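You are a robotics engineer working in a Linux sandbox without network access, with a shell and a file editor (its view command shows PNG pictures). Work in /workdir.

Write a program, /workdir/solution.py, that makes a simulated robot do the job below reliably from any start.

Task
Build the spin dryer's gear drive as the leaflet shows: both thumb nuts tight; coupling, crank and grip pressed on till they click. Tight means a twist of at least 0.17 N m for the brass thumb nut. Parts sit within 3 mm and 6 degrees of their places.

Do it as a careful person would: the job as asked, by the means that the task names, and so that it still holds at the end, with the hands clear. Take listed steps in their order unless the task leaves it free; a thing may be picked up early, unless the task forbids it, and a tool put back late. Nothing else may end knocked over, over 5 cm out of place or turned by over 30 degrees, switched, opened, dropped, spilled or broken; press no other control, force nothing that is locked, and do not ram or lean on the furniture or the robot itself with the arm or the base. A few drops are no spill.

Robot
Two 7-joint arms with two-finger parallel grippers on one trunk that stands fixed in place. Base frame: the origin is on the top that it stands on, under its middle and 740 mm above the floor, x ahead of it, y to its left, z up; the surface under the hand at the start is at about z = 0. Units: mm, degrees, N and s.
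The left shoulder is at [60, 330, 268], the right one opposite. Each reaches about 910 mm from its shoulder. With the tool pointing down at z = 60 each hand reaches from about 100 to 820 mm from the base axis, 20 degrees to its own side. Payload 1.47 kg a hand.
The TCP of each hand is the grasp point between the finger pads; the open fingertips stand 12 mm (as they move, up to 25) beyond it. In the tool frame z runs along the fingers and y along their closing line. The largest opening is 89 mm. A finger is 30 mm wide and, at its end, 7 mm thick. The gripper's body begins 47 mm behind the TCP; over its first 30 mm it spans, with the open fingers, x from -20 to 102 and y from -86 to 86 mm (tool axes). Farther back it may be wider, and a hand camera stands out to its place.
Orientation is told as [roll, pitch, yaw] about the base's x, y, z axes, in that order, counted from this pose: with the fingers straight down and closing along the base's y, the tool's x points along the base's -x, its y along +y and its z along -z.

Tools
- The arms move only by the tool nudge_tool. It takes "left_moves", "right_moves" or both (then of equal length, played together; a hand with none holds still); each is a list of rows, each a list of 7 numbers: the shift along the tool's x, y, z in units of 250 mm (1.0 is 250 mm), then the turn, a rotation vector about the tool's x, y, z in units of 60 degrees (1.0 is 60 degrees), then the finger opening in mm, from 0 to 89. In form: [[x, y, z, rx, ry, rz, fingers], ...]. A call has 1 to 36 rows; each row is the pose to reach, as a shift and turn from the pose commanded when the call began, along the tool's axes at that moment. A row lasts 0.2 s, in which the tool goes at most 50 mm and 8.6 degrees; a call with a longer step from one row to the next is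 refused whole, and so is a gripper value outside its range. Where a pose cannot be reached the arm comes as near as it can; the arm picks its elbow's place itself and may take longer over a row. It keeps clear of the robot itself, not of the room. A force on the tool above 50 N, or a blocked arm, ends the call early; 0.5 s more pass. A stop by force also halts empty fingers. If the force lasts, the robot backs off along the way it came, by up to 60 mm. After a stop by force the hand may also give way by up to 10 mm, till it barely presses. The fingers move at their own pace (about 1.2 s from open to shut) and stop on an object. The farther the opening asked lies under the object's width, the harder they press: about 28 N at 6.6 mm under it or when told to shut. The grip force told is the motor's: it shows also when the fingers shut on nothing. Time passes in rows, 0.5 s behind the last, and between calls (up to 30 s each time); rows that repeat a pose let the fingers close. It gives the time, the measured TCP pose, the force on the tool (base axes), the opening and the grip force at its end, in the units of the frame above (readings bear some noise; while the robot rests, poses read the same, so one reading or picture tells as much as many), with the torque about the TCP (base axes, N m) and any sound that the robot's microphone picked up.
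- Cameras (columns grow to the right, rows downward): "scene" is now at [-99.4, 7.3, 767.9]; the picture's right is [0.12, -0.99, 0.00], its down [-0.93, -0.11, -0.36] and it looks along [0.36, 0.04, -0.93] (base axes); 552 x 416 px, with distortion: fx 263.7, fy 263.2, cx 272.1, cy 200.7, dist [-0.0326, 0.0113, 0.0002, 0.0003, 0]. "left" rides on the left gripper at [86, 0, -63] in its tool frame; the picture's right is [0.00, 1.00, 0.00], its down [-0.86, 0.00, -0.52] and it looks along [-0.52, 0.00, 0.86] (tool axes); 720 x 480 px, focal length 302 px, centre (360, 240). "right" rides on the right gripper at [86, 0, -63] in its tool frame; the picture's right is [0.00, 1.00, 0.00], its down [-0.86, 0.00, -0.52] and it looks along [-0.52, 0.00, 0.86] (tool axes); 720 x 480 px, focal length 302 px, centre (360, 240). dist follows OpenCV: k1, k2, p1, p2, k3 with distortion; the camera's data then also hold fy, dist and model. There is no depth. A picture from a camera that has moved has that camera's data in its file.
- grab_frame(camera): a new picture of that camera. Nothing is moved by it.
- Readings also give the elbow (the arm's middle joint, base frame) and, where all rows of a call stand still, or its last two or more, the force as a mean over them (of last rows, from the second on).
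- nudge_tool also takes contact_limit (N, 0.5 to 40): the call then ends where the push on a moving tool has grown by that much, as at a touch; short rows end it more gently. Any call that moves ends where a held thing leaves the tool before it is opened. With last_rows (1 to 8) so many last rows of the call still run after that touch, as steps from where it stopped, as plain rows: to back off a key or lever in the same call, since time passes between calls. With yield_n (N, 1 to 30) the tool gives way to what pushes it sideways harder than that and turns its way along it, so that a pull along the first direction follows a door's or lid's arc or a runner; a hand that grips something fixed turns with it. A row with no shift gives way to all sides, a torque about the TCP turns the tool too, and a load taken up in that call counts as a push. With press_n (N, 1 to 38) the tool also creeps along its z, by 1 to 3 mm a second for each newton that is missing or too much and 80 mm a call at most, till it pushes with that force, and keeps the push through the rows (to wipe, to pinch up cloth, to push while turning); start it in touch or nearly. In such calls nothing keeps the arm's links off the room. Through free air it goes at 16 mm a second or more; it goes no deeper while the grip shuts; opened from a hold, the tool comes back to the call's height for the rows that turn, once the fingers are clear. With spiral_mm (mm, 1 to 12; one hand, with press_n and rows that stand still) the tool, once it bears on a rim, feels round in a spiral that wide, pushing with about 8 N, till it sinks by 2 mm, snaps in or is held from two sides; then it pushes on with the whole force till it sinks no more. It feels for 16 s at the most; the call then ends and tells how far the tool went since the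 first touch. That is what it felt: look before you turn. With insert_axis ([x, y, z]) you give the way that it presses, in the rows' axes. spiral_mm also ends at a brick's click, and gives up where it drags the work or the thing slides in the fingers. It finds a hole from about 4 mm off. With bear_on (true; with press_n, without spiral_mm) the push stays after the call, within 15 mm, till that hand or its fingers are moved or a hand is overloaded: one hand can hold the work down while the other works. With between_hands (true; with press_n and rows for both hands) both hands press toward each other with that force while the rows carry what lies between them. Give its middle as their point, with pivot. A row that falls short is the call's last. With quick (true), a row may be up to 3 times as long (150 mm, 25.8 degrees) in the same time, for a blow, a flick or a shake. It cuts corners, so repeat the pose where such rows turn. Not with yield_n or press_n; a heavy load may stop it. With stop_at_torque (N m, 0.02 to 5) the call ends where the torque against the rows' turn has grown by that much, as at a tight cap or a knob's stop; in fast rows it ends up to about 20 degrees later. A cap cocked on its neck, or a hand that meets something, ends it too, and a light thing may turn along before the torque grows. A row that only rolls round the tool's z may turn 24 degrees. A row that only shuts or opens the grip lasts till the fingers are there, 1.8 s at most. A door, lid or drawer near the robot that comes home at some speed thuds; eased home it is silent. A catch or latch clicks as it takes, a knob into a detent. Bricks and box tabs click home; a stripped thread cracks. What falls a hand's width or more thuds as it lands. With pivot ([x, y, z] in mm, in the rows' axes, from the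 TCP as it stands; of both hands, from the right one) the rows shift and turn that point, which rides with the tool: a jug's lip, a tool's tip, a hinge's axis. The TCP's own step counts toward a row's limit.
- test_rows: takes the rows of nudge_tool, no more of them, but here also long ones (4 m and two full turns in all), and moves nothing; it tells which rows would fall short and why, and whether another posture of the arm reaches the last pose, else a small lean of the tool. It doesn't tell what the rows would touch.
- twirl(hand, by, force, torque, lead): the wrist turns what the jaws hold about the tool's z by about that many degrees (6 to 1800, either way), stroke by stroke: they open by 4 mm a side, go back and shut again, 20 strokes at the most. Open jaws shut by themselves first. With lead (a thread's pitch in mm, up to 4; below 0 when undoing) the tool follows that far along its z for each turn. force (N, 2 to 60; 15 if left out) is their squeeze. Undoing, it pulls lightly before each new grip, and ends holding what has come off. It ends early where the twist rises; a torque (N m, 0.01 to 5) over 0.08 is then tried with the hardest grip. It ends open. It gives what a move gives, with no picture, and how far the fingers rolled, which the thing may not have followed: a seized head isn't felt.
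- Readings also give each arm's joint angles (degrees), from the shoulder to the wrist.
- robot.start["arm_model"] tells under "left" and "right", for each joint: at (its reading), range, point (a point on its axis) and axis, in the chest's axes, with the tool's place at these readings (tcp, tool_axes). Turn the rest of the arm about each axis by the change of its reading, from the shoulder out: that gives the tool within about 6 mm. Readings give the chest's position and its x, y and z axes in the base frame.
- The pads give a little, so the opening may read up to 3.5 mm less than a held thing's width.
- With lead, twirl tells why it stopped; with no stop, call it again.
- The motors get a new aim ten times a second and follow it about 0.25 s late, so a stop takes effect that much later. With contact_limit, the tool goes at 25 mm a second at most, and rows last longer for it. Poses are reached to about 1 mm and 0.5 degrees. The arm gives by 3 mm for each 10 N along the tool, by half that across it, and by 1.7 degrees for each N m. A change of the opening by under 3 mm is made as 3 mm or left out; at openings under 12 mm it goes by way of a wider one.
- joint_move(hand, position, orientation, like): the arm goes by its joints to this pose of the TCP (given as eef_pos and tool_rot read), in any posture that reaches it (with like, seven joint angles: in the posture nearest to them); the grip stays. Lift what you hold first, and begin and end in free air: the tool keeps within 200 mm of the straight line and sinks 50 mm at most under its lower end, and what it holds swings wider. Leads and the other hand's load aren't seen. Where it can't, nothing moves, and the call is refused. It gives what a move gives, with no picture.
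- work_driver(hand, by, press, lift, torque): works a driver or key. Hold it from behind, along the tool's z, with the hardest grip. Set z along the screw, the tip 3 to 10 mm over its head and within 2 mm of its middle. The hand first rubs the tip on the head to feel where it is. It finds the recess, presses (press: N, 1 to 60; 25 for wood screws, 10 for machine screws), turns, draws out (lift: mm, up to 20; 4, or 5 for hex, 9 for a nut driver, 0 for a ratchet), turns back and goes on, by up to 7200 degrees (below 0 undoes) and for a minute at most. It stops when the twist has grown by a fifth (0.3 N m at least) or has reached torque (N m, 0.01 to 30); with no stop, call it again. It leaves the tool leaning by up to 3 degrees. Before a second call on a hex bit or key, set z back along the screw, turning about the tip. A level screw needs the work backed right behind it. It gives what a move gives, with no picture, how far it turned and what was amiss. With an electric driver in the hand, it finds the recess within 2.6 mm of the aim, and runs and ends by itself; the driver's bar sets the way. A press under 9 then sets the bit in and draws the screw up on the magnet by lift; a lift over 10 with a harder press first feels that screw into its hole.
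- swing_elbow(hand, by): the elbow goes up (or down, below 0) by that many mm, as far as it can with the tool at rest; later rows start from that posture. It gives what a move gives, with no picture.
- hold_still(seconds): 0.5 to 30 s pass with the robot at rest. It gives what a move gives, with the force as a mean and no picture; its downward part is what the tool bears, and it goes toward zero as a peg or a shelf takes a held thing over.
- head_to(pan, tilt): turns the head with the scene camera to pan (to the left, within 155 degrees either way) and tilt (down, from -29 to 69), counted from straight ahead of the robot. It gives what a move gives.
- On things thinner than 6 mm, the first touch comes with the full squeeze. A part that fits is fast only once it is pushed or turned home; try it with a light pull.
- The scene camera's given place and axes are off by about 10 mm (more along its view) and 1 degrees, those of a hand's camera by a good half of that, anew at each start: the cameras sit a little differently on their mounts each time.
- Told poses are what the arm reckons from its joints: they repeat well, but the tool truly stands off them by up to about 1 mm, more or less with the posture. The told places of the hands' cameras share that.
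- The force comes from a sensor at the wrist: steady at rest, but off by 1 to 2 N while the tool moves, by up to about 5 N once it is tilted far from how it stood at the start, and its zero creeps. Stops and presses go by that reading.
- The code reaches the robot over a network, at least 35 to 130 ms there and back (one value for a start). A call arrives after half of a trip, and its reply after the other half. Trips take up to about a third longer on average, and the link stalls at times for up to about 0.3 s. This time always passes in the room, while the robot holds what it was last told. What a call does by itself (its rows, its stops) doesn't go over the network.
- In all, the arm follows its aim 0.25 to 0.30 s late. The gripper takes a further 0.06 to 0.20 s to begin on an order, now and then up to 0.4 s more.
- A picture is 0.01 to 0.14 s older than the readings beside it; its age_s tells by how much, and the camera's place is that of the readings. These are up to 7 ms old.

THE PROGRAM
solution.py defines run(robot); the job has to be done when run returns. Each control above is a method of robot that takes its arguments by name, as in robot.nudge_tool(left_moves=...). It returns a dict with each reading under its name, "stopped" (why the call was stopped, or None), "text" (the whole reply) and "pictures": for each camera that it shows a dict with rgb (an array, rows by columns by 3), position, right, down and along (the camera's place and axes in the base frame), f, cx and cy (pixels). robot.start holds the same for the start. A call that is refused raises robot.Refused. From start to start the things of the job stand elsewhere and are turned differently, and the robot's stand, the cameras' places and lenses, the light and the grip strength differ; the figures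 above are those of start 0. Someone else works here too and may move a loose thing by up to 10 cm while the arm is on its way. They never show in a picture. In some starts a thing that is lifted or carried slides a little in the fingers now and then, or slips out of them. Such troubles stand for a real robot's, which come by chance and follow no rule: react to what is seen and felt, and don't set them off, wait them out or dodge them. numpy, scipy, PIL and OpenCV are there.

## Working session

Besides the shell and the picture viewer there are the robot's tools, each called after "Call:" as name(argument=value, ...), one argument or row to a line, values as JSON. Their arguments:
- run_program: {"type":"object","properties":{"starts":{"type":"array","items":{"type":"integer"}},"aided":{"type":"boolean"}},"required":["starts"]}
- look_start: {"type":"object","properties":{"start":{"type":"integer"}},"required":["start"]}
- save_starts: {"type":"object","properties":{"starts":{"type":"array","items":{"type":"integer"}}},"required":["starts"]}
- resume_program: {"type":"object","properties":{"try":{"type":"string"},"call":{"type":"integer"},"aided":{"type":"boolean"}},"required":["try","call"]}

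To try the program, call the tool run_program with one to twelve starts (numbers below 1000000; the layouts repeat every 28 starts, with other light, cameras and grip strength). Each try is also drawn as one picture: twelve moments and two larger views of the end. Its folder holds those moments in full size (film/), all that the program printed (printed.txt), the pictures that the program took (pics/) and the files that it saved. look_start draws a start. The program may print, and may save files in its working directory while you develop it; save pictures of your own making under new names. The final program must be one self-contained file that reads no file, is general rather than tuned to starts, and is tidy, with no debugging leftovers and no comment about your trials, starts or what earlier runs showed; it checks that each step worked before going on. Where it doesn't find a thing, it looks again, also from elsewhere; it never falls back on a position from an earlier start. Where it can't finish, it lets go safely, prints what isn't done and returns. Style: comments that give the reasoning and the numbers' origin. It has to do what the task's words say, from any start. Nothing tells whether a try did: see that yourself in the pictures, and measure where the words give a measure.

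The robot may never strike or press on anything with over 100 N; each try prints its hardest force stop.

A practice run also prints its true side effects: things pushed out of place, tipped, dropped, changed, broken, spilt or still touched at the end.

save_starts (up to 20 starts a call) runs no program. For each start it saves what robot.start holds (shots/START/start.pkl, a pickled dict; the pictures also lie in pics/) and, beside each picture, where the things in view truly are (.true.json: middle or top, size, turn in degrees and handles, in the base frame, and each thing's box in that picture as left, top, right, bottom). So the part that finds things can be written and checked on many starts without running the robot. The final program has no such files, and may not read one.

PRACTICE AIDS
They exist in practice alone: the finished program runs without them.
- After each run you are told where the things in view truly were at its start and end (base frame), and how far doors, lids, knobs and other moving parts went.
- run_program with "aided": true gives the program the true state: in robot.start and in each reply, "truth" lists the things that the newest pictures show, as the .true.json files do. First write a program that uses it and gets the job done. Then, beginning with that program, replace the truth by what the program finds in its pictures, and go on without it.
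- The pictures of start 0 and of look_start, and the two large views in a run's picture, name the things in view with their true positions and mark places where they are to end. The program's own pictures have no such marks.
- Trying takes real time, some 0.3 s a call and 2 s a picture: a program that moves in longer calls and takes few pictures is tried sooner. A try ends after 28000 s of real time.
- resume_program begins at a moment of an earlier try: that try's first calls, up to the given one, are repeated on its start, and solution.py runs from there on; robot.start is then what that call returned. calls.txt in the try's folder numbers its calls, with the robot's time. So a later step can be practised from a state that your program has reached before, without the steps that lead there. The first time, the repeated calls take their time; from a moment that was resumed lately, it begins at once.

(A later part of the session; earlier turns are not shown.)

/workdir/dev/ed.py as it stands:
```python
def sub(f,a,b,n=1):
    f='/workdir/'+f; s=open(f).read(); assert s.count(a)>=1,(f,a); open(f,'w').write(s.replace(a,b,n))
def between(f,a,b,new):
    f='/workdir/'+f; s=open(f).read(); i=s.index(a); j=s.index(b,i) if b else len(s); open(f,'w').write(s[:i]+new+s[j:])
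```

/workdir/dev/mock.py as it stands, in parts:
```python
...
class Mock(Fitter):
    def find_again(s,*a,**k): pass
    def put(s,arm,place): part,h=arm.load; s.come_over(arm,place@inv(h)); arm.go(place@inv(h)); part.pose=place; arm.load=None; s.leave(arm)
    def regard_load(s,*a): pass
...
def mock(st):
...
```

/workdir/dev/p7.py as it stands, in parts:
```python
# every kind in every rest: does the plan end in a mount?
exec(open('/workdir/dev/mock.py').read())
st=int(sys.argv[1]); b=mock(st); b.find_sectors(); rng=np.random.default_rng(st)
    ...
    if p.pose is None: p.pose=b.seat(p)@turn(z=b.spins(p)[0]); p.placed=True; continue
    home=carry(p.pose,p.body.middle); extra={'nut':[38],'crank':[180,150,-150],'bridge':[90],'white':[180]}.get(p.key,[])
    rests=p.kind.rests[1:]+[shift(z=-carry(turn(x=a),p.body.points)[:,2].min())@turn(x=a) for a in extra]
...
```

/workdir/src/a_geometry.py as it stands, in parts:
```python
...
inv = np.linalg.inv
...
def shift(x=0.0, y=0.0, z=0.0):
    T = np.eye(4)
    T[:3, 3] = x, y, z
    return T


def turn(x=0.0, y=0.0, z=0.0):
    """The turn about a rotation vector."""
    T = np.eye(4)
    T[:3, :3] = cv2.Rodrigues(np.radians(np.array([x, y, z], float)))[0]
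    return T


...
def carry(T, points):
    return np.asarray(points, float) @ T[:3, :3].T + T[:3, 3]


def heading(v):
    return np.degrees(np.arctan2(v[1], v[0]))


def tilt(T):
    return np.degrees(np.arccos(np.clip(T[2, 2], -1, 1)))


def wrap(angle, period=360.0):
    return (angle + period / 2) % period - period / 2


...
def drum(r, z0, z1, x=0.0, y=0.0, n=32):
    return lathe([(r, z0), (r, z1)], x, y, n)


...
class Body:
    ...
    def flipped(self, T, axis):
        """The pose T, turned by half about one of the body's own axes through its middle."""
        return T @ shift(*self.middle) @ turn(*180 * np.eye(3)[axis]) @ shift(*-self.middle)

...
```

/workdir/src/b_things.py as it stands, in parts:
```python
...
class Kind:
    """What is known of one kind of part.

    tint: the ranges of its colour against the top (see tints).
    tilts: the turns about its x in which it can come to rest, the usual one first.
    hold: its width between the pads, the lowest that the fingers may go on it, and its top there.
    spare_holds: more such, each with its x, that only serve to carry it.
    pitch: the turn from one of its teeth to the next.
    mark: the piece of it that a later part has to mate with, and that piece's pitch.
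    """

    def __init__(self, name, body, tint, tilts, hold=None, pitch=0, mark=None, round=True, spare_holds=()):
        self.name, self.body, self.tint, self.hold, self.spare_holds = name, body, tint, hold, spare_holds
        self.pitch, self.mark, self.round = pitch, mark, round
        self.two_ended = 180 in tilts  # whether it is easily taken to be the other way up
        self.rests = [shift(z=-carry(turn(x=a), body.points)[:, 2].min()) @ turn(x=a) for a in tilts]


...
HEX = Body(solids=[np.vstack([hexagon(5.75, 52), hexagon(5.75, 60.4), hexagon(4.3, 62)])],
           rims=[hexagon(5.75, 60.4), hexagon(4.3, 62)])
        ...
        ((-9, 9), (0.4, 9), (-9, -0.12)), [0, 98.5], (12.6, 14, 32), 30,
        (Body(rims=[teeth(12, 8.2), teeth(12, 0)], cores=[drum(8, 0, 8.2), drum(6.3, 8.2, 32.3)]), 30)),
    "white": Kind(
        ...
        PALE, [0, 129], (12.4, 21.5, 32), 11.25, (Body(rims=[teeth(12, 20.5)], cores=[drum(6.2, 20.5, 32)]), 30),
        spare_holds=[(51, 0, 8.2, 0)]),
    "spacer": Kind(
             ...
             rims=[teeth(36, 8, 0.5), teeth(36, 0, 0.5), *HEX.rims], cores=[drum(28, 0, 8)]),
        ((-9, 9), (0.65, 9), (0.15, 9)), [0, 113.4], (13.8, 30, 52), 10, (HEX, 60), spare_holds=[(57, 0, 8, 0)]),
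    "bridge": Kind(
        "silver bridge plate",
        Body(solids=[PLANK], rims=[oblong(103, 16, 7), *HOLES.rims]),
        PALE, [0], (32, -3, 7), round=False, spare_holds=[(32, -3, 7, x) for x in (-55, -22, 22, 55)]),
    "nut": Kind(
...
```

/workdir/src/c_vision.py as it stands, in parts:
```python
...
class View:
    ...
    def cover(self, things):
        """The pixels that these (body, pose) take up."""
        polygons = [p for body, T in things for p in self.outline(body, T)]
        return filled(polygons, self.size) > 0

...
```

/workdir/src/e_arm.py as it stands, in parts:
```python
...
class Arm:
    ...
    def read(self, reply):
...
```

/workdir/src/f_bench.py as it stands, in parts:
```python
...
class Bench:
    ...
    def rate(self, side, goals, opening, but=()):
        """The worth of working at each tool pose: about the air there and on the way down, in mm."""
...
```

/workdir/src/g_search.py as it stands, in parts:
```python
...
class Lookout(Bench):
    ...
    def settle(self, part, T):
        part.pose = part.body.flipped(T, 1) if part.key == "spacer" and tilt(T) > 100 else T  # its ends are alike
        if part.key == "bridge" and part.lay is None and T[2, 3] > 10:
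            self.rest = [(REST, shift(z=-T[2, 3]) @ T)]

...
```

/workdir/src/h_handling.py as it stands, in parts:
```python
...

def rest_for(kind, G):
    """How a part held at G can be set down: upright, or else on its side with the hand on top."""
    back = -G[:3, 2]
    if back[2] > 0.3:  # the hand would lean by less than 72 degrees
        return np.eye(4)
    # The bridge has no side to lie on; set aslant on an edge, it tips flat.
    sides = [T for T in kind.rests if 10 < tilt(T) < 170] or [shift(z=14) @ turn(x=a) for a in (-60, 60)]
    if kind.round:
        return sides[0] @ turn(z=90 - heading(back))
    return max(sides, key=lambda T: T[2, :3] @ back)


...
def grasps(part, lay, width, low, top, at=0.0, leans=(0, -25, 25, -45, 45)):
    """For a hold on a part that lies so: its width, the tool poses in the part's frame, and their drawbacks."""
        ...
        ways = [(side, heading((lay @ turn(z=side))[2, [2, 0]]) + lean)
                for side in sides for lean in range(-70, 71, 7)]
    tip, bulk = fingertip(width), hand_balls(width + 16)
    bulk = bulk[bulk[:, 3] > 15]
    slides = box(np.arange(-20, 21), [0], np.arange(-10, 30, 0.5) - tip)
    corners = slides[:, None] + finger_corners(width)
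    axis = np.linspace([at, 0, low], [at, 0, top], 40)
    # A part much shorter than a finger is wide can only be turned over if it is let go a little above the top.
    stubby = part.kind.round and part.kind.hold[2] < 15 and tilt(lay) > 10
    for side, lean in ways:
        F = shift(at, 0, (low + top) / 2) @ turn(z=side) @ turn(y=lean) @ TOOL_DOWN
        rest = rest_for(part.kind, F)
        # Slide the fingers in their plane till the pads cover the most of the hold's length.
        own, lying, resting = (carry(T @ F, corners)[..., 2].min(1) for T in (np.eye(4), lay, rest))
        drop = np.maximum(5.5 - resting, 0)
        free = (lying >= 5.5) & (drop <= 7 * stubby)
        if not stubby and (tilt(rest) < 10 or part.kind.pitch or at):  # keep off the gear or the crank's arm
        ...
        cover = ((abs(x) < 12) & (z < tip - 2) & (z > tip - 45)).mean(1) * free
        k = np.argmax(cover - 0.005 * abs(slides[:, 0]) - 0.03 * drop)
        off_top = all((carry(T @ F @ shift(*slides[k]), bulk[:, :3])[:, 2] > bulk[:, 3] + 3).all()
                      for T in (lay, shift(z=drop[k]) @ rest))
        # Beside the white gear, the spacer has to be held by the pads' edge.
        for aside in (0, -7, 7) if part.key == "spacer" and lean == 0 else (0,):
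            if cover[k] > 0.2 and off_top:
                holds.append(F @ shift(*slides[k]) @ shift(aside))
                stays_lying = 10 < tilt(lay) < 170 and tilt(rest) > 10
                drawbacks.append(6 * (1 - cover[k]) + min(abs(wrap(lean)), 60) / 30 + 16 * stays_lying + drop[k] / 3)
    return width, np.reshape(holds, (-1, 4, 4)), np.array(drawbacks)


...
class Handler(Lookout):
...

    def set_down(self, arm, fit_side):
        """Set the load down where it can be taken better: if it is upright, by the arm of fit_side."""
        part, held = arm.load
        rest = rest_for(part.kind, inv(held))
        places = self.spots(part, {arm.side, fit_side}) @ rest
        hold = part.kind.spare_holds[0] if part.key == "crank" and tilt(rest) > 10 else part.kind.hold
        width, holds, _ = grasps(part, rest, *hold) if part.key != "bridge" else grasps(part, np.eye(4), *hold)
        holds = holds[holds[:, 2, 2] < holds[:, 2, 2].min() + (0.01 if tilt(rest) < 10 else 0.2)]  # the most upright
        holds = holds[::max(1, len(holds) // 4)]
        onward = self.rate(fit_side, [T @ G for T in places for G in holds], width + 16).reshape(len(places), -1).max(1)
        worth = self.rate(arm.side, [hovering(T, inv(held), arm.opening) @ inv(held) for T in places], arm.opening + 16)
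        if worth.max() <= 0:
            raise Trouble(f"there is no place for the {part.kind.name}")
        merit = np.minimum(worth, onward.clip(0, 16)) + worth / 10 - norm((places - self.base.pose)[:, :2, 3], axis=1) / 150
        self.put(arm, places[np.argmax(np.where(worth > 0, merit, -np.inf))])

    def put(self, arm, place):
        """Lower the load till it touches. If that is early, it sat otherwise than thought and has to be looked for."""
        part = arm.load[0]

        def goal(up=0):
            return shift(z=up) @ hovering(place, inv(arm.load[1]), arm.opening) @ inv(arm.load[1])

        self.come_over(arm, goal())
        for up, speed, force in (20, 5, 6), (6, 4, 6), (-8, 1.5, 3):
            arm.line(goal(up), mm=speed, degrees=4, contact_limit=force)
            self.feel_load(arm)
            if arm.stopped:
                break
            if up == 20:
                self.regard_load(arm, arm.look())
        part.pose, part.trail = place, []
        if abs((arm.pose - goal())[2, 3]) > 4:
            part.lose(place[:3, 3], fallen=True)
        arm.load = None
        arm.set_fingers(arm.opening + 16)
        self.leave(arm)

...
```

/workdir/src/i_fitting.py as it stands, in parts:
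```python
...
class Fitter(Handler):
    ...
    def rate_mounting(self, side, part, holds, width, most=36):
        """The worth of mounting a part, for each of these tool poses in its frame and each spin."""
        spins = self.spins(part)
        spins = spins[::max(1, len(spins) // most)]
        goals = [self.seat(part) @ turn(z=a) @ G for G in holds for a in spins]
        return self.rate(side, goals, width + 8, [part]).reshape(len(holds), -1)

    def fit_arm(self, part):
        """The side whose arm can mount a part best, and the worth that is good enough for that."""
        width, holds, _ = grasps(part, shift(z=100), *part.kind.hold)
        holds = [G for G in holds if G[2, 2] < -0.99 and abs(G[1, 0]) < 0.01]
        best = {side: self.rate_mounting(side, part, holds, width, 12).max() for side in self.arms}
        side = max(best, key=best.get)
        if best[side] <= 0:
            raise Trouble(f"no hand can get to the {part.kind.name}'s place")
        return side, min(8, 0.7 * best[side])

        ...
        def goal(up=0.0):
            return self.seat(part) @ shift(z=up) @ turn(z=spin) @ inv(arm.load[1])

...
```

```bash
cd /workdir && python - <<'E'
exec(open('dev/ed.py').read())
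f='src/b_things.py'
sub(f,'''    pitch: the turn from''','''    rights: the tilt from which it safely tips upright, well under that at which it would balance on its rim.
    pitch: the turn from''')
sub(f,'round=True, spare_holds=()):','round=True, spare_holds=(), rights=0):')
sub(f,'self.pitch, self.mark, self.round = pitch, mark, round','self.pitch, self.mark, self.round, self.rights = pitch, mark, round, rights')
sub(f,'''drum(6.3, 8.2, 32.3)]), 30)),''','''drum(6.3, 8.2, 32.3)]), 30),
        spare_holds=[(20.7, 0, 8.2, 0)]),''')
sub(f,'spare_holds=[(51, 0, 8.2, 0)])','spare_holds=[(51, 0, 8.2, 0)], rights=47)')
sub(f,''' (HEX, 60), spare_holds=[(57, 0, 8, 0)])''',''' (HEX, 60),
        spare_holds=[(57, 0, 8, 0)], rights=38)''')
sub(f,'(-55, -22, 22, 55)])','(-55, -22, 22, 55)], rights=180)')
sub('src/g_search.py','''        part.pose = part.body.flipped(T, 1) if part.key == "spacer" and tilt(T) > 100 else T  # its ends are alike
''','''        either_way_up = part.key in ("spacer", "bridge")
        part.pose = part.body.flipped(T, 0) if either_way_up and tilt(T) > 100 else T
''')
f='src/h_handling.py'
between(f,'def rest_for','''    if kind.round:
        return sides[0]''','''def rest_for(kind, G):
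    """How a part held at G is let go: upright, or so that it tips upright, or else on its side with the hand on top."""
    back, lean = -G[:3, 2], 180 - tilt(G)
    if lean < 72:  # beyond that the wrist would meet the top
        return np.eye(4)
    if lean - 55 < kind.rights:
        T = turn(z=heading(back)) @ turn(y=55 - lean) @ turn(z=-heading(back))
        return shift(z=-carry(T, kind.body.points)[:, 2].min()) @ T
    sides = [T for T in kind.rests if 10 < tilt(T) < 170]
''')
sub(f,'stubby = part.kind.round and part.kind.hold[2] < 15 and tilt(lay) > 10','stubby = part.kind.round and top < 15 and tilt(lay) > 10')
sub(f,'''                stays_lying = 10 < tilt(lay) < 170 and tilt(rest) > 10
                drawbacks.append(6 * (1 - cover[k]) + min(abs(wrap(lean)), 60) / 30 + 16 * stays_lying + drop[k] / 3)''',
'''                still_tilted = min(tilt(rest) / 5, 16) * (tilt(lay) < 170)
                drawbacks.append(6 * (1 - cover[k]) + min(abs(wrap(lean)), 60) / 30 + still_tilted + drop[k] / 3)''')
between(f,'''    def set_down(self''','''        worth = self.rate(arm.side, [hovering''','''    def next_holds(self, part, rest, side):
        """A width and a few tool poses by which a part that rests so would best be taken next."""
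        if tilt(rest) < 10:
            width, holds, _ = grasps(part, rest, *part.kind.hold, leans=[0])
        else:
            families = [grasps(part, rest, *hold) for hold in (part.kind.hold, *part.kind.spare_holds)]
            width, holds, drawbacks = min(families, key=lambda family: family[2].min(initial=99))
            holds = holds[drawbacks < drawbacks.min() + 5]
        return width, holds[::max(1, len(holds) // 5)]

    def set_down(self, arm, fit_side):
        """Set the load down where the arm of fit_side can take it better."""
        part, held = arm.load
        rest, spots = rest_for(part.kind, inv(held)), self.spots(part, {arm.side, fit_side})
        places, lay = spots @ rest, rest if tilt(rest) > part.kind.rights else np.eye(4)
        width, holds = self.next_holds(part, lay, fit_side)
        onward = self.rate(fit_side, [T @ lay @ G for T in spots for G in holds], width + 16).reshape(len(spots), -1).max(1)
''')
sub(f,'''        if abs((arm.pose - goal())[2, 3]) > 4:''','''        if abs((arm.pose - goal())[2, 3]) > 4 or 5 < tilt(place) < part.kind.rights:''')
sub(f,'''"""Lower the load till it touches. If that is early, it sat otherwise than thought and has to be looked for."""''',
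'''"""Lower the load till it touches. If it then tips, or sat otherwise than thought, it has to be looked for."""''')
sub('src/i_fitting.py','''    def fit_arm(self, part):''','''    def next_holds(self, part, rest, side):
        width, holds = super().next_holds(part, rest, side)
        if tilt(rest) < 10 and not part.kind.round:  # the hand's turn on it is then its turn over the base
            holds = holds[[self.rate_mounting(side, part, holds, width).argmax()]]
        return width, holds

    def fit_arm(self, part):''')
sub('dev/mock.py','part.pose=place; arm.load=None','part.pose=place if tilt(place)>part.kind.rights else shift(*place[:2,3])@turn(z=heading(place[:,0])); arm.load=None')
sub('dev/p7.py',",'crank':[180,150,-150],'bridge':[90],'white':[180]",",'crank':[103,-103,30],'bridge':[25]")
E
export OMP_NUM_THREADS=1; (python dev/p7.py 1;python dev/p7.py 9) > /tmp/a & (python dev/p7.py 6;python dev/p7.py 16) > /tmp/b; wait; cat /tmp/a /tmp/b | cut -c1-150 | grep -v "^[0-9]* \(nut\|coupling\|grip\).*M[0-9]* [s0-9 ]*$"
```

```text
1 pinion 98 r26/77 r17/28 r17 M16 
1 white 129 l15/87 r18 M18 
1 spacer 90 r26/83 r26/69 l14 M13 
1 yellow 113 r26/148 r26/78 r24 M21 
1 bridge 0 r19 M20 
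1 bridge 25 DRAGr[ 18. -30.] DRAGr[ 30. -18.] DRAGr[ 30. -18.] DRAGr[34.  9.] DRAGr[35.  0.] DRAGr[34.  9.] DRAGr[-34.  -9.] DRAGr[34.  9.] DRAGr[-30.
1 nut 90 l18/55 r14 [left arm finds no free way] r14 [left arm finds no free way] r14 [left arm finds no free way] r14 [left arm finds no free way] r1
1 nut 180 r26/152 [left arm finds no free way] r26/152 [left arm finds no free way] r26/152 [left arm finds no free way] r18/152 [left arm finds no fr
1 crank 90 r12/69 r13 M25 
1 crank 0 r22/25 r16 M25 
1 crank 103 r17/90 r22/62 r19 M25 
1 crank 103 r19/90 r26/55 r20 M25 
1 crank 30 r24/35 r16 M25 
9 pinion 98 DRAGl[  6. -30.] r3/126 r8/28 r18 M12 
9 white 129 r18/87 r20 M13 
9 spacer 90 r9/41 l13 M15 
9 yellow 113 r14/71 r20 M15 
9 bridge 0 r16 M14 
9 bridge 25 DRAGr[18. 30.] DRAGr[30. 18.] DRAGr[-25. -25.] DRAGr[ 9. 34.] DRAGr[34. -9.] DRAGr[30. 18.] DRAGr[-35.   0.] DRAGr[35.  0.] DRAGr[34. -9.]
9 crank 90 r20/55 r12 M16 
9 crank 0 r18/25 r12 M16 
9 crank 103 r17/90 l21/55 r16 M16 
9 crank 103 r13/90 l21/62 l18 M18 
9 crank 30 r24/35 r14 M16 
6 pinion 98 r21/77 r26/77 r26/112 r26/112 r26/112 FAIL
6 white 129 r3/171 l16/101 l25 M22 
6 spacer 90 r26/55 l26 M10 
6 yellow 113 l24/85 l20 M23 
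6 bridge 0 r26 r26 r26 r26 r26 FAIL
6 bridge 25 DRAGr[-25.  25.] DRAGl[-25.  25.] DRAGl[-9. 34.] DRAGl[ 0. 35.] DRAGl[18. 30.] DRAGl[18. 30.] DRAGl[34.  9.] DRAGl[25. 25.] DRAGl[ 9. 34.]
6 crank 90 l24/97 l19/62 l11 M26 
6 crank 0 r12 M25 
6 crank 103 l13/90 l26/62 l11 M26 
6 crank 103 r16/103 r17/41 l14 M26 
6 crank 30 l26 l16 M26 
16 pinion 98 r14/84 r25/84 r25/84 r25/84 r25/84 FAIL
16 white 129 r25/122 l16/101 l22 M19 
16 spacer 90 l18/55 l20 M9 
16 yellow 113 l26/141 r20/148 l17/78 l23 M21 
16 bridge 0 r8 r10 r10 r10 r10 FAIL
16 bridge 25 [and can get at the silver ] AttributeError("'NoneType' obj FAIL
16 crank 90 l8/69 r18 r20 M25 
16 crank 0 l26 M25 
16 crank 103 l13/90 r23/55 r12 M25 
16 crank 103 l13/90 l16/69 r17 r21 M25 
16 crank 30 l21/23 l26 M25 
```

```bash
cd /workdir && ls src dev runs | head -120 && wc src/*.py && cat src/a_geometry.py src/b_things.py
```

```text
dev:
bases.pkl
build.sh
cal0.pkl
cal1.pkl
crop.py
draw.py
dv.py
e_head.py
ed.py
ex1.py
ex2.py
ex3.py
ex4.py
ex5.py
fv.py
g1.py
g2.py
g3.py
g4.py
g5.py
geo1.py
geo2.py
geo3.py
geo4.py
geo5.py
geo6.py
hull.pkl
k1.py
k2.py
kin0.py
lib0.py
m.py
m2.py
m3.py
m4.py
m5.py
m6.py
m7.py
m8.py
m9.py
mock.py
mont.py
mont0.png
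mont1.png
mont2.png
p1.py
p2.py
p3.py
p4.py
p4.sh
p5.py
p6.py
p7.py
pics.py
r1.py
r2.py
r3.py
r4.py
replay.py
resume.txt
s1.py
s2.py
s3.py
seg.sh
t1.py
t2.py
t3.py
t4.py
t5.py
t6.py
t7.py
truth.py
v.png
v2.png
v3.png
vis0.py
vw.py
w.png
w2.png
x1.py
x2.py
x3.py
x4.py
x_common.py
x_room0.py

runs:
025_start10
025_start11
025_start12
025_start4
025_start5
025_start7
025_start8
025_start9
026_start10
027_start9
028_start10
028_start13
028_start16
028_start24
028_start5
028_start7
028_start8
028_start9
029_start10

src:
a_geometry.py
b_things.py
c_vision.py
d_room.py
e_arm.py
f_bench.py
g_search.py
h_handling.py
i_fitting.py
y_run.py
   135    544   4782 src/a_geometry.py
   142   1067   7840 src/b_things.py
   159    997   7922 src/c_vision.py
   241   1741  13696 src/d_room.py
   221   1638  12068 src/e_arm.py
   257   1747  13704 src/f_bench.py
   225   1428  11874 src/g_search.py
   314   2382  17924 src/h_handling.py
   413   2672  21991 src/i_fitting.py
     8     31    242 src/y_run.py
  2115  14247 112043 total
import itertools
import re

import cv2
import numpy as np
from scipy.ndimage import map_coordinates, uniform_filter
from scipy.sparse import csr_matrix
from scipy.sparse.csgraph import dijkstra
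from scipy.spatial import ConvexHull, KDTree
from scipy.spatial.transform import Rotation

# ---------------------------------------------------------------------------------------------
# Poses: 4 x 4 matrices, in mm and degrees
# ---------------------------------------------------------------------------------------------

inv = np.linalg.inv
norm = np.linalg.norm
RANDOM = np.random.default_rng(0)
TOOL_DOWN = np.diag([-1.0, 1, -1, 1])  # the tool's axes at roll = pitch = yaw = 0


def shift(x=0.0, y=0.0, z=0.0):
    T = np.eye(4)
    T[:3, 3] = x, y, z
    return T


def turn(x=0.0, y=0.0, z=0.0):
    """The turn about a rotation vector."""
    T = np.eye(4)
    T[:3, :3] = cv2.Rodrigues(np.radians(np.array([x, y, z], float)))[0]
    return T


def turn_of(T):
    return Rotation.from_matrix(T[:3, :3]).as_rotvec(degrees=True)


def carry(T, points):
    return np.asarray(points, float) @ T[:3, :3].T + T[:3, 3]


def heading(v):
    return np.degrees(np.arctan2(v[1], v[0]))


def tilt(T):
    return np.degrees(np.arccos(np.clip(T[2, 2], -1, 1)))


def wrap(angle, period=360.0):
    return (angle + period / 2) % period - period / 2


def framed(axes, origin):
    """The frame with the axes of one pose and the origin of another."""
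    T = axes.copy()
    T[:3, 3] = origin[:3, 3]
    return T


# ---------------------------------------------------------------------------------------------
# Bodies: convex solids and sharp rims, used both to match pictures and to keep clear of things
# ---------------------------------------------------------------------------------------------

def ring(r, z, x=0.0, y=0.0, n=32):
    a = np.arange(n) * 2 * np.pi / n
    return np.c_[x + r * np.cos(a), y + r * np.sin(a), np.full(n, float(z))]


def lathe(profile, x=0.0, y=0.0, n=32):
    return np.vstack([ring(r, z, x, y, n) for r, z in profile])


def drum(r, z0, z1, x=0.0, y=0.0, n=32):
    return lathe([(r, z0), (r, z1)], x, y, n)


def box(xs, ys, zs):
    return np.array(list(itertools.product(xs, ys, zs)), float)


class Body:
    """solids show their outline, rims are closed lines, and cores only hide and obstruct.

    A matt body shows no edges against itself.
    """

    def __init__(self, solids=(), rims=(), cores=(), matt=False):
        self.solids, self.rims, self.matt = list(solids), list(rims), matt
        self.lumps = lumps = self.solids + list(cores)
        planes = [np.unique(ConvexHull(v).equations.round(4), axis=0) for v in lumps]
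        self.first = np.cumsum([0] + [len(p) for p in planes[:-1]])
        self.planes = np.vstack(planes).astype(np.float32)
        self.points = np.vstack(lumps + self.rims)
        self.middle = (self.points.min(0) + self.points.max(0)) / 2
        self.radius = norm(self.points - self.middle, axis=1).max()

    def heights(self, points):
        return self.planes[:, :3] @ points.T.astype(np.float32) + self.planes[:, 3:]

    def distance(self, points):
        """A lower bound of each point's distance, below 0 inside."""
        far = norm(points - self.middle, axis=1) - self.radius
        near = far < 100
        if near.any():
            far[near] = np.maximum.reduceat(self.heights(points[near]), self.first).min(0)
        return far

    def filling(self, count):
        """Points spread through the body."""
        points = RANDOM.uniform(self.points.min(0), self.points.max(0), (30 * count, 3))
        return points[self.distance(points) < 0][:count]

    def flipped(self, T, axis):
        """The pose T, turned by half about one of the body's own axes through its middle."""
        return T @ shift(*self.middle) @ turn(*180 * np.eye(3)[axis]) @ shift(*-self.middle)

    def hides(self, eye, points, swell):
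        """Which lines of sight pass through the body, made thicker by swell."""
        at_eye = self.heights(eye[None]) - np.float32(swell)
        at_end = self.heights(points) - np.float32(swell)
        with np.errstate(divide="ignore", invalid="ignore"):
            t = at_eye / (at_eye - at_end)
        enter = np.maximum.reduceat(np.where(at_eye > 0, np.where(at_end > 0, 2, t), 0), self.first)
        leave = np.minimum.reduceat(np.where(at_end > 0, t, 1), self.first)
        return (enter < leave).any(0)


def gap(body, T, things):
    """About the least distance from a body to any of these (body, pose)."""
    points = carry(T, np.vstack([body.points, body.filling(200)]))
    return min((min(other.distance(carry(inv(U), points)).min(), body.distance(carry(inv(T) @ U, other.points)).min())
                for other, U in things), default=np.inf)


# ---------------------------------------------------------------------------------------------
# The things. Sizes were measured in close pictures; a part's origin is the middle of its foot
# and its z is its axis as mounted.
# ---------------------------------------------------------------------------------------------

def teeth(n, z, phase=0.0):
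    """The outline of a gear of module 1.5, with a tooth on x when phase is 0."""
    a = (np.arange(n)[:, None] + phase + [-0.3, -0.22, -0.08, 0.08, 0.22, 0.3]) * 2 * np.pi / n
    r = 0.75 * n + np.array([-1.9, 0, 1.5, 1.5, 0, -1.9])
    return np.c_[(r * np.cos(a)).ravel(), (r * np.sin(a)).ravel(), np.full(6 * n, float(z))]


def hexagon(r, z):
    return carry(turn(z=30), ring(r, z, n=6))


def oblong(x, y, z):
    return np.array([[-x, -y, z], [x, -y, z], [x, y, z], [-x, y, z]], float)


PLATE_TOP, PILLAR_TOP, STUD_TOP, STUD_X = 10.0, 44.6, 63.0, 88.0
PIN_X = {"yellow": -29.95, "white": 6.55, "pinion": 39.9}
PIN_TOP = {"yellow": 40.0, "white": 44.4, "pinion": 35.9}
PINS = Body(solids=[lathe([(2.82, 10), (2.82, PIN_TOP[k] - 1), (1.8, PIN_TOP[k])], PIN_X[k], 0, 16) for k in PIN_X])
FITTINGS = Body(
    solids=[lathe([(3.63, 10), (3.63, 12.4), (2.2, 13.2)], x, y, 16)
            for x in (-70, 70) for y in (-29.1, 29.1)]
    + PINS.solids
    + [drum(7.9, PLATE_TOP, PILLAR_TOP, x) for x in (-STUD_X, STUD_X)]
    + [lathe([(2.9, PILLAR_TOP), (2.9, STUD_TOP - 1), (1.9, STUD_TOP)], x, 0, 16)
       for x in (-STUD_X, STUD_X)],
    cores=[box((-104.3, 104.3), (-39.26, 39.26), (0, PLATE_TOP))])
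# The plate's bevelled rim shows as a double line: good for finding the base, not for measuring it.
BASE = Body(FITTINGS.solids, [oblong(104.3, 39.26, PLATE_TOP)], FITTINGS.lumps[-1:])

REST = Body(cores=[box((x - 7, x + 7), (-27, 27), (0, 14)) for x in (-60, 60)] + [box((-60, 60), (-5, 5), (0, 8))])


class Kind:
    """What is known of one kind of part.

    tint: the ranges of its colour against the top (see tints).
    tilts: the turns about its x in which it can come to rest, the usual one first.
    hold: its width between the pads, the lowest that the fingers may go on it, and its top there.
    spare_holds: more such, each with its x, that only serve to carry it.
    rights: the tilt from which it safely tips upright, well under that at which it would balance on its rim.
    pitch: the turn from one of its teeth to the next.
    mark: the piece of it that a later part has to mate with, and that piece's pitch.
    """

    def __init__(self, name, body, tint, tilts, hold=None, pitch=0, mark=None, round=True, spare_holds=(), rights=0):
        self.name, self.body, self.tint, self.hold, self.spare_holds = name, body, tint, hold, spare_holds
        self.pitch, self.mark, self.round, self.rights = pitch, mark, round, rights
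        self.two_ended = 180 in tilts  # whether it is easily taken to be the other way up
        self.rests = [shift(z=-carry(turn(x=a), body.points)[:, 2].min()) @ turn(x=a) for a in tilts]


# The yellow gear's tip. Like the crank's hole, it has a flat towards x.
HEX = Body(solids=[np.vstack([hexagon(5.75, 52), hexagon(5.75, 60.4), hexagon(4.3, 62)])],
           rims=[hexagon(5.75, 60.4), hexagon(4.3, 62)])
PLANK = box((-103, 103), (-16, 16), (0, 7))
HOLES = Body(rims=[ring(3.2, 7, -STUD_X), ring(7.1, 7, PIN_X["yellow"]), ring(5.05, 7, PIN_X["pinion"]), ring(3.2, 7, STUD_X)],
             cores=[PLANK])  # the bridge's
CRANK_ARM = 61.0
BLACK = (-9, -0.45), (-0.02, 0.45), (-0.08, 0.08)
PALE = (-0.6, 9), (0.13, 0.55), (-0.08, 0.08)
KINDS = {
    "base": Kind("base", BASE, ((-9, 0.2), (-9, -0.2), (-0.2, 0.2)), [0], round=False),
    "pinion": Kind(
        "red pinion",
        Body(solids=[drum(6.3, 8.2, 32.3), drum(4.75, 32.3, 47), lathe([(3.5, 47), (3.5, 55), (2.5, 56)])],
             rims=[teeth(12, 8.2), teeth(12, 0)], cores=[drum(10, 0, 8.2)]),
        ((-9, 9), (0.4, 9), (-9, -0.12)), [0, 98.5], (12.6, 14, 32), 30,
        (Body(rims=[teeth(12, 8.2), teeth(12, 0)], cores=[drum(8, 0, 8.2), drum(6.3, 8.2, 32.3)]), 30),
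        spare_holds=[(20.7, 0, 8.2, 0)]),
    "white": Kind(
        "white double gear",
        Body(solids=[drum(6.2, 20.5, 32)], rims=[teeth(32, 8.2), teeth(32, 0), teeth(12, 20.5), ring(3.0, 32)],
             cores=[drum(25, 0, 8.2), drum(9, 8.2, 20.5)]),
        PALE, [0, 129], (12.4, 21.5, 32), 11.25, (Body(rims=[teeth(12, 20.5)], cores=[drum(6.2, 20.5, 32)]), 30),
        spare_holds=[(51, 0, 8.2, 0)], rights=47),
    "spacer": Kind(
        "black spacer", Body(solids=[drum(9, 0, 12.8)], rims=[ring(9, 12.8), ring(3.8, 12.8), ring(3.8, 0)]),
        BLACK, [0, 90], (18, 3, 12.8)),
    "yellow": Kind(
        "yellow crank gear",
        Body(solids=[drum(10, 8, 20.5), drum(6.9, 20.5, 52), *HEX.solids],
             rims=[teeth(36, 8, 0.5), teeth(36, 0, 0.5), *HEX.rims], cores=[drum(28, 0, 8)]),
        ((-9, 9), (0.65, 9), (0.15, 9)), [0, 113.4], (13.8, 30, 52), 10, (HEX, 60),
        spare_holds=[(57, 0, 8, 0)], rights=38),
    "bridge": Kind(
        "silver bridge plate",
        Body(solids=[PLANK], rims=[oblong(103, 16, 7), *HOLES.rims]),
        PALE, [0], (32, -3, 7), round=False, spare_holds=[(32, -3, 7, x) for x in (-55, -22, 22, 55)], rights=180),
    "nut": Kind(
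        "brass thumb nut", Body(solids=[drum(12.4, 5, 13), drum(6, 0, 5)], rims=[ring(12.4, 13), ring(2.9, 13), ring(2.9, 0)]),
        ((-9, 9), (0.6, 9), (0.03, 9)), [0, 90, 180], (24.8, 3, 13)),
    "coupling": Kind(
        "green coupling",
        Body(solids=[drum(10.85, 0, 11.2)]
             + [carry(turn(z=a), box((5.2, 10.4), (-2.15, 2.15), (11.2, 16))) for a in (0, 120, 240)],
             rims=[ring(4.6, 0)]),
        ((-9, 9), (-0.3, 0.45), (0.17, 9)), [0, 90, 180], (21.7, 3, 11), 120),
    "crank": Kind(
        "grey crank",
        Body(solids=[drum(12, 0, 12.2), drum(8.8, 0, 12.1, 61), box((5, 61), (-6.3, 6.3), (0.4, 10.3)),
                     lathe([(3.95, 12.1), (3.95, 36.5), (3, 37.5)], 61)], rims=[hexagon(5.9, 12.2), hexagon(5.9, 0)]),
        ((-1.4, 9), (0.07, 0.45), (-0.08, 0.08)), [0], (24, 3, 12), round=False,
        spare_holds=[(7.9, 14, 36, CRANK_ARM)]),  # its pin, by which it is stood up
    "grip": Kind(
        "black crank grip",
        Body(solids=[lathe([(10.95, 0), (10.95, 34.8), (7.9, 37.9)])], rims=[ring(4.5, 0)]),
        BLACK, [90, 0, 180], (21.9, 15, 34)),
}
ORDER = ("pinion", "white", "spacer", "yellow", "bridge", "nut", "nut", "coupling", "crank", "grip")  # the leaflet's
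CRANK_WEB = (29, 0.4, 10.3)  # x and the two faces of the web between hub and boss
KINDS["bridge"].rests.insert(0, shift(z=14))  # on its rest
# On its side the crank lies on hub and boss, whose radii differ by 3.2 mm.
KINDS["crank"].rests[:0] = [shift(z=12) @ turn(y=3) @ turn(x=side) for side in (-90, 90)]


def fingertip(opening):
    """How far the tips stand beyond the TCP: the fingers swing on links 55 mm long."""
    return np.sqrt(55 ** 2 - (35.465 - (88.8 - min(opening, 88.8)) / 2) ** 2) - 29.48


def fingers(opening):
    """Both fingers in the tool frame: blade, pad and rib, and the knuckles that hide them."""
    def slab(half, corner, ys, end):
        a = np.radians([0, 30, 60, 90])
        side = np.vstack([np.c_[half - corner + corner * np.cos(a), end - corner + corner * np.sin(a)],
                          [half, -54.5]])
        return np.array([[s * x, y, z] for x, z in side for s in (1, -1) for y in ys])

    def both(lumps):
        return [(v + [0, opening / 2, fingertip(opening)]) * [1, s, 1] for v in lumps for s in (1, -1)]

    return Body(solids=both([slab(15.93, 3.91, (2.08, 6.93), 0), slab(14.61, 2.69, (0.08, 2.08), -1.33),
                             box((-7.82, 7.82), (2.08, 13.91), (-54.5, -11.56))]),
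                cores=both([box((-18, 18), (-3, 34), (-77.5, -39.5))]), matt=True)
```

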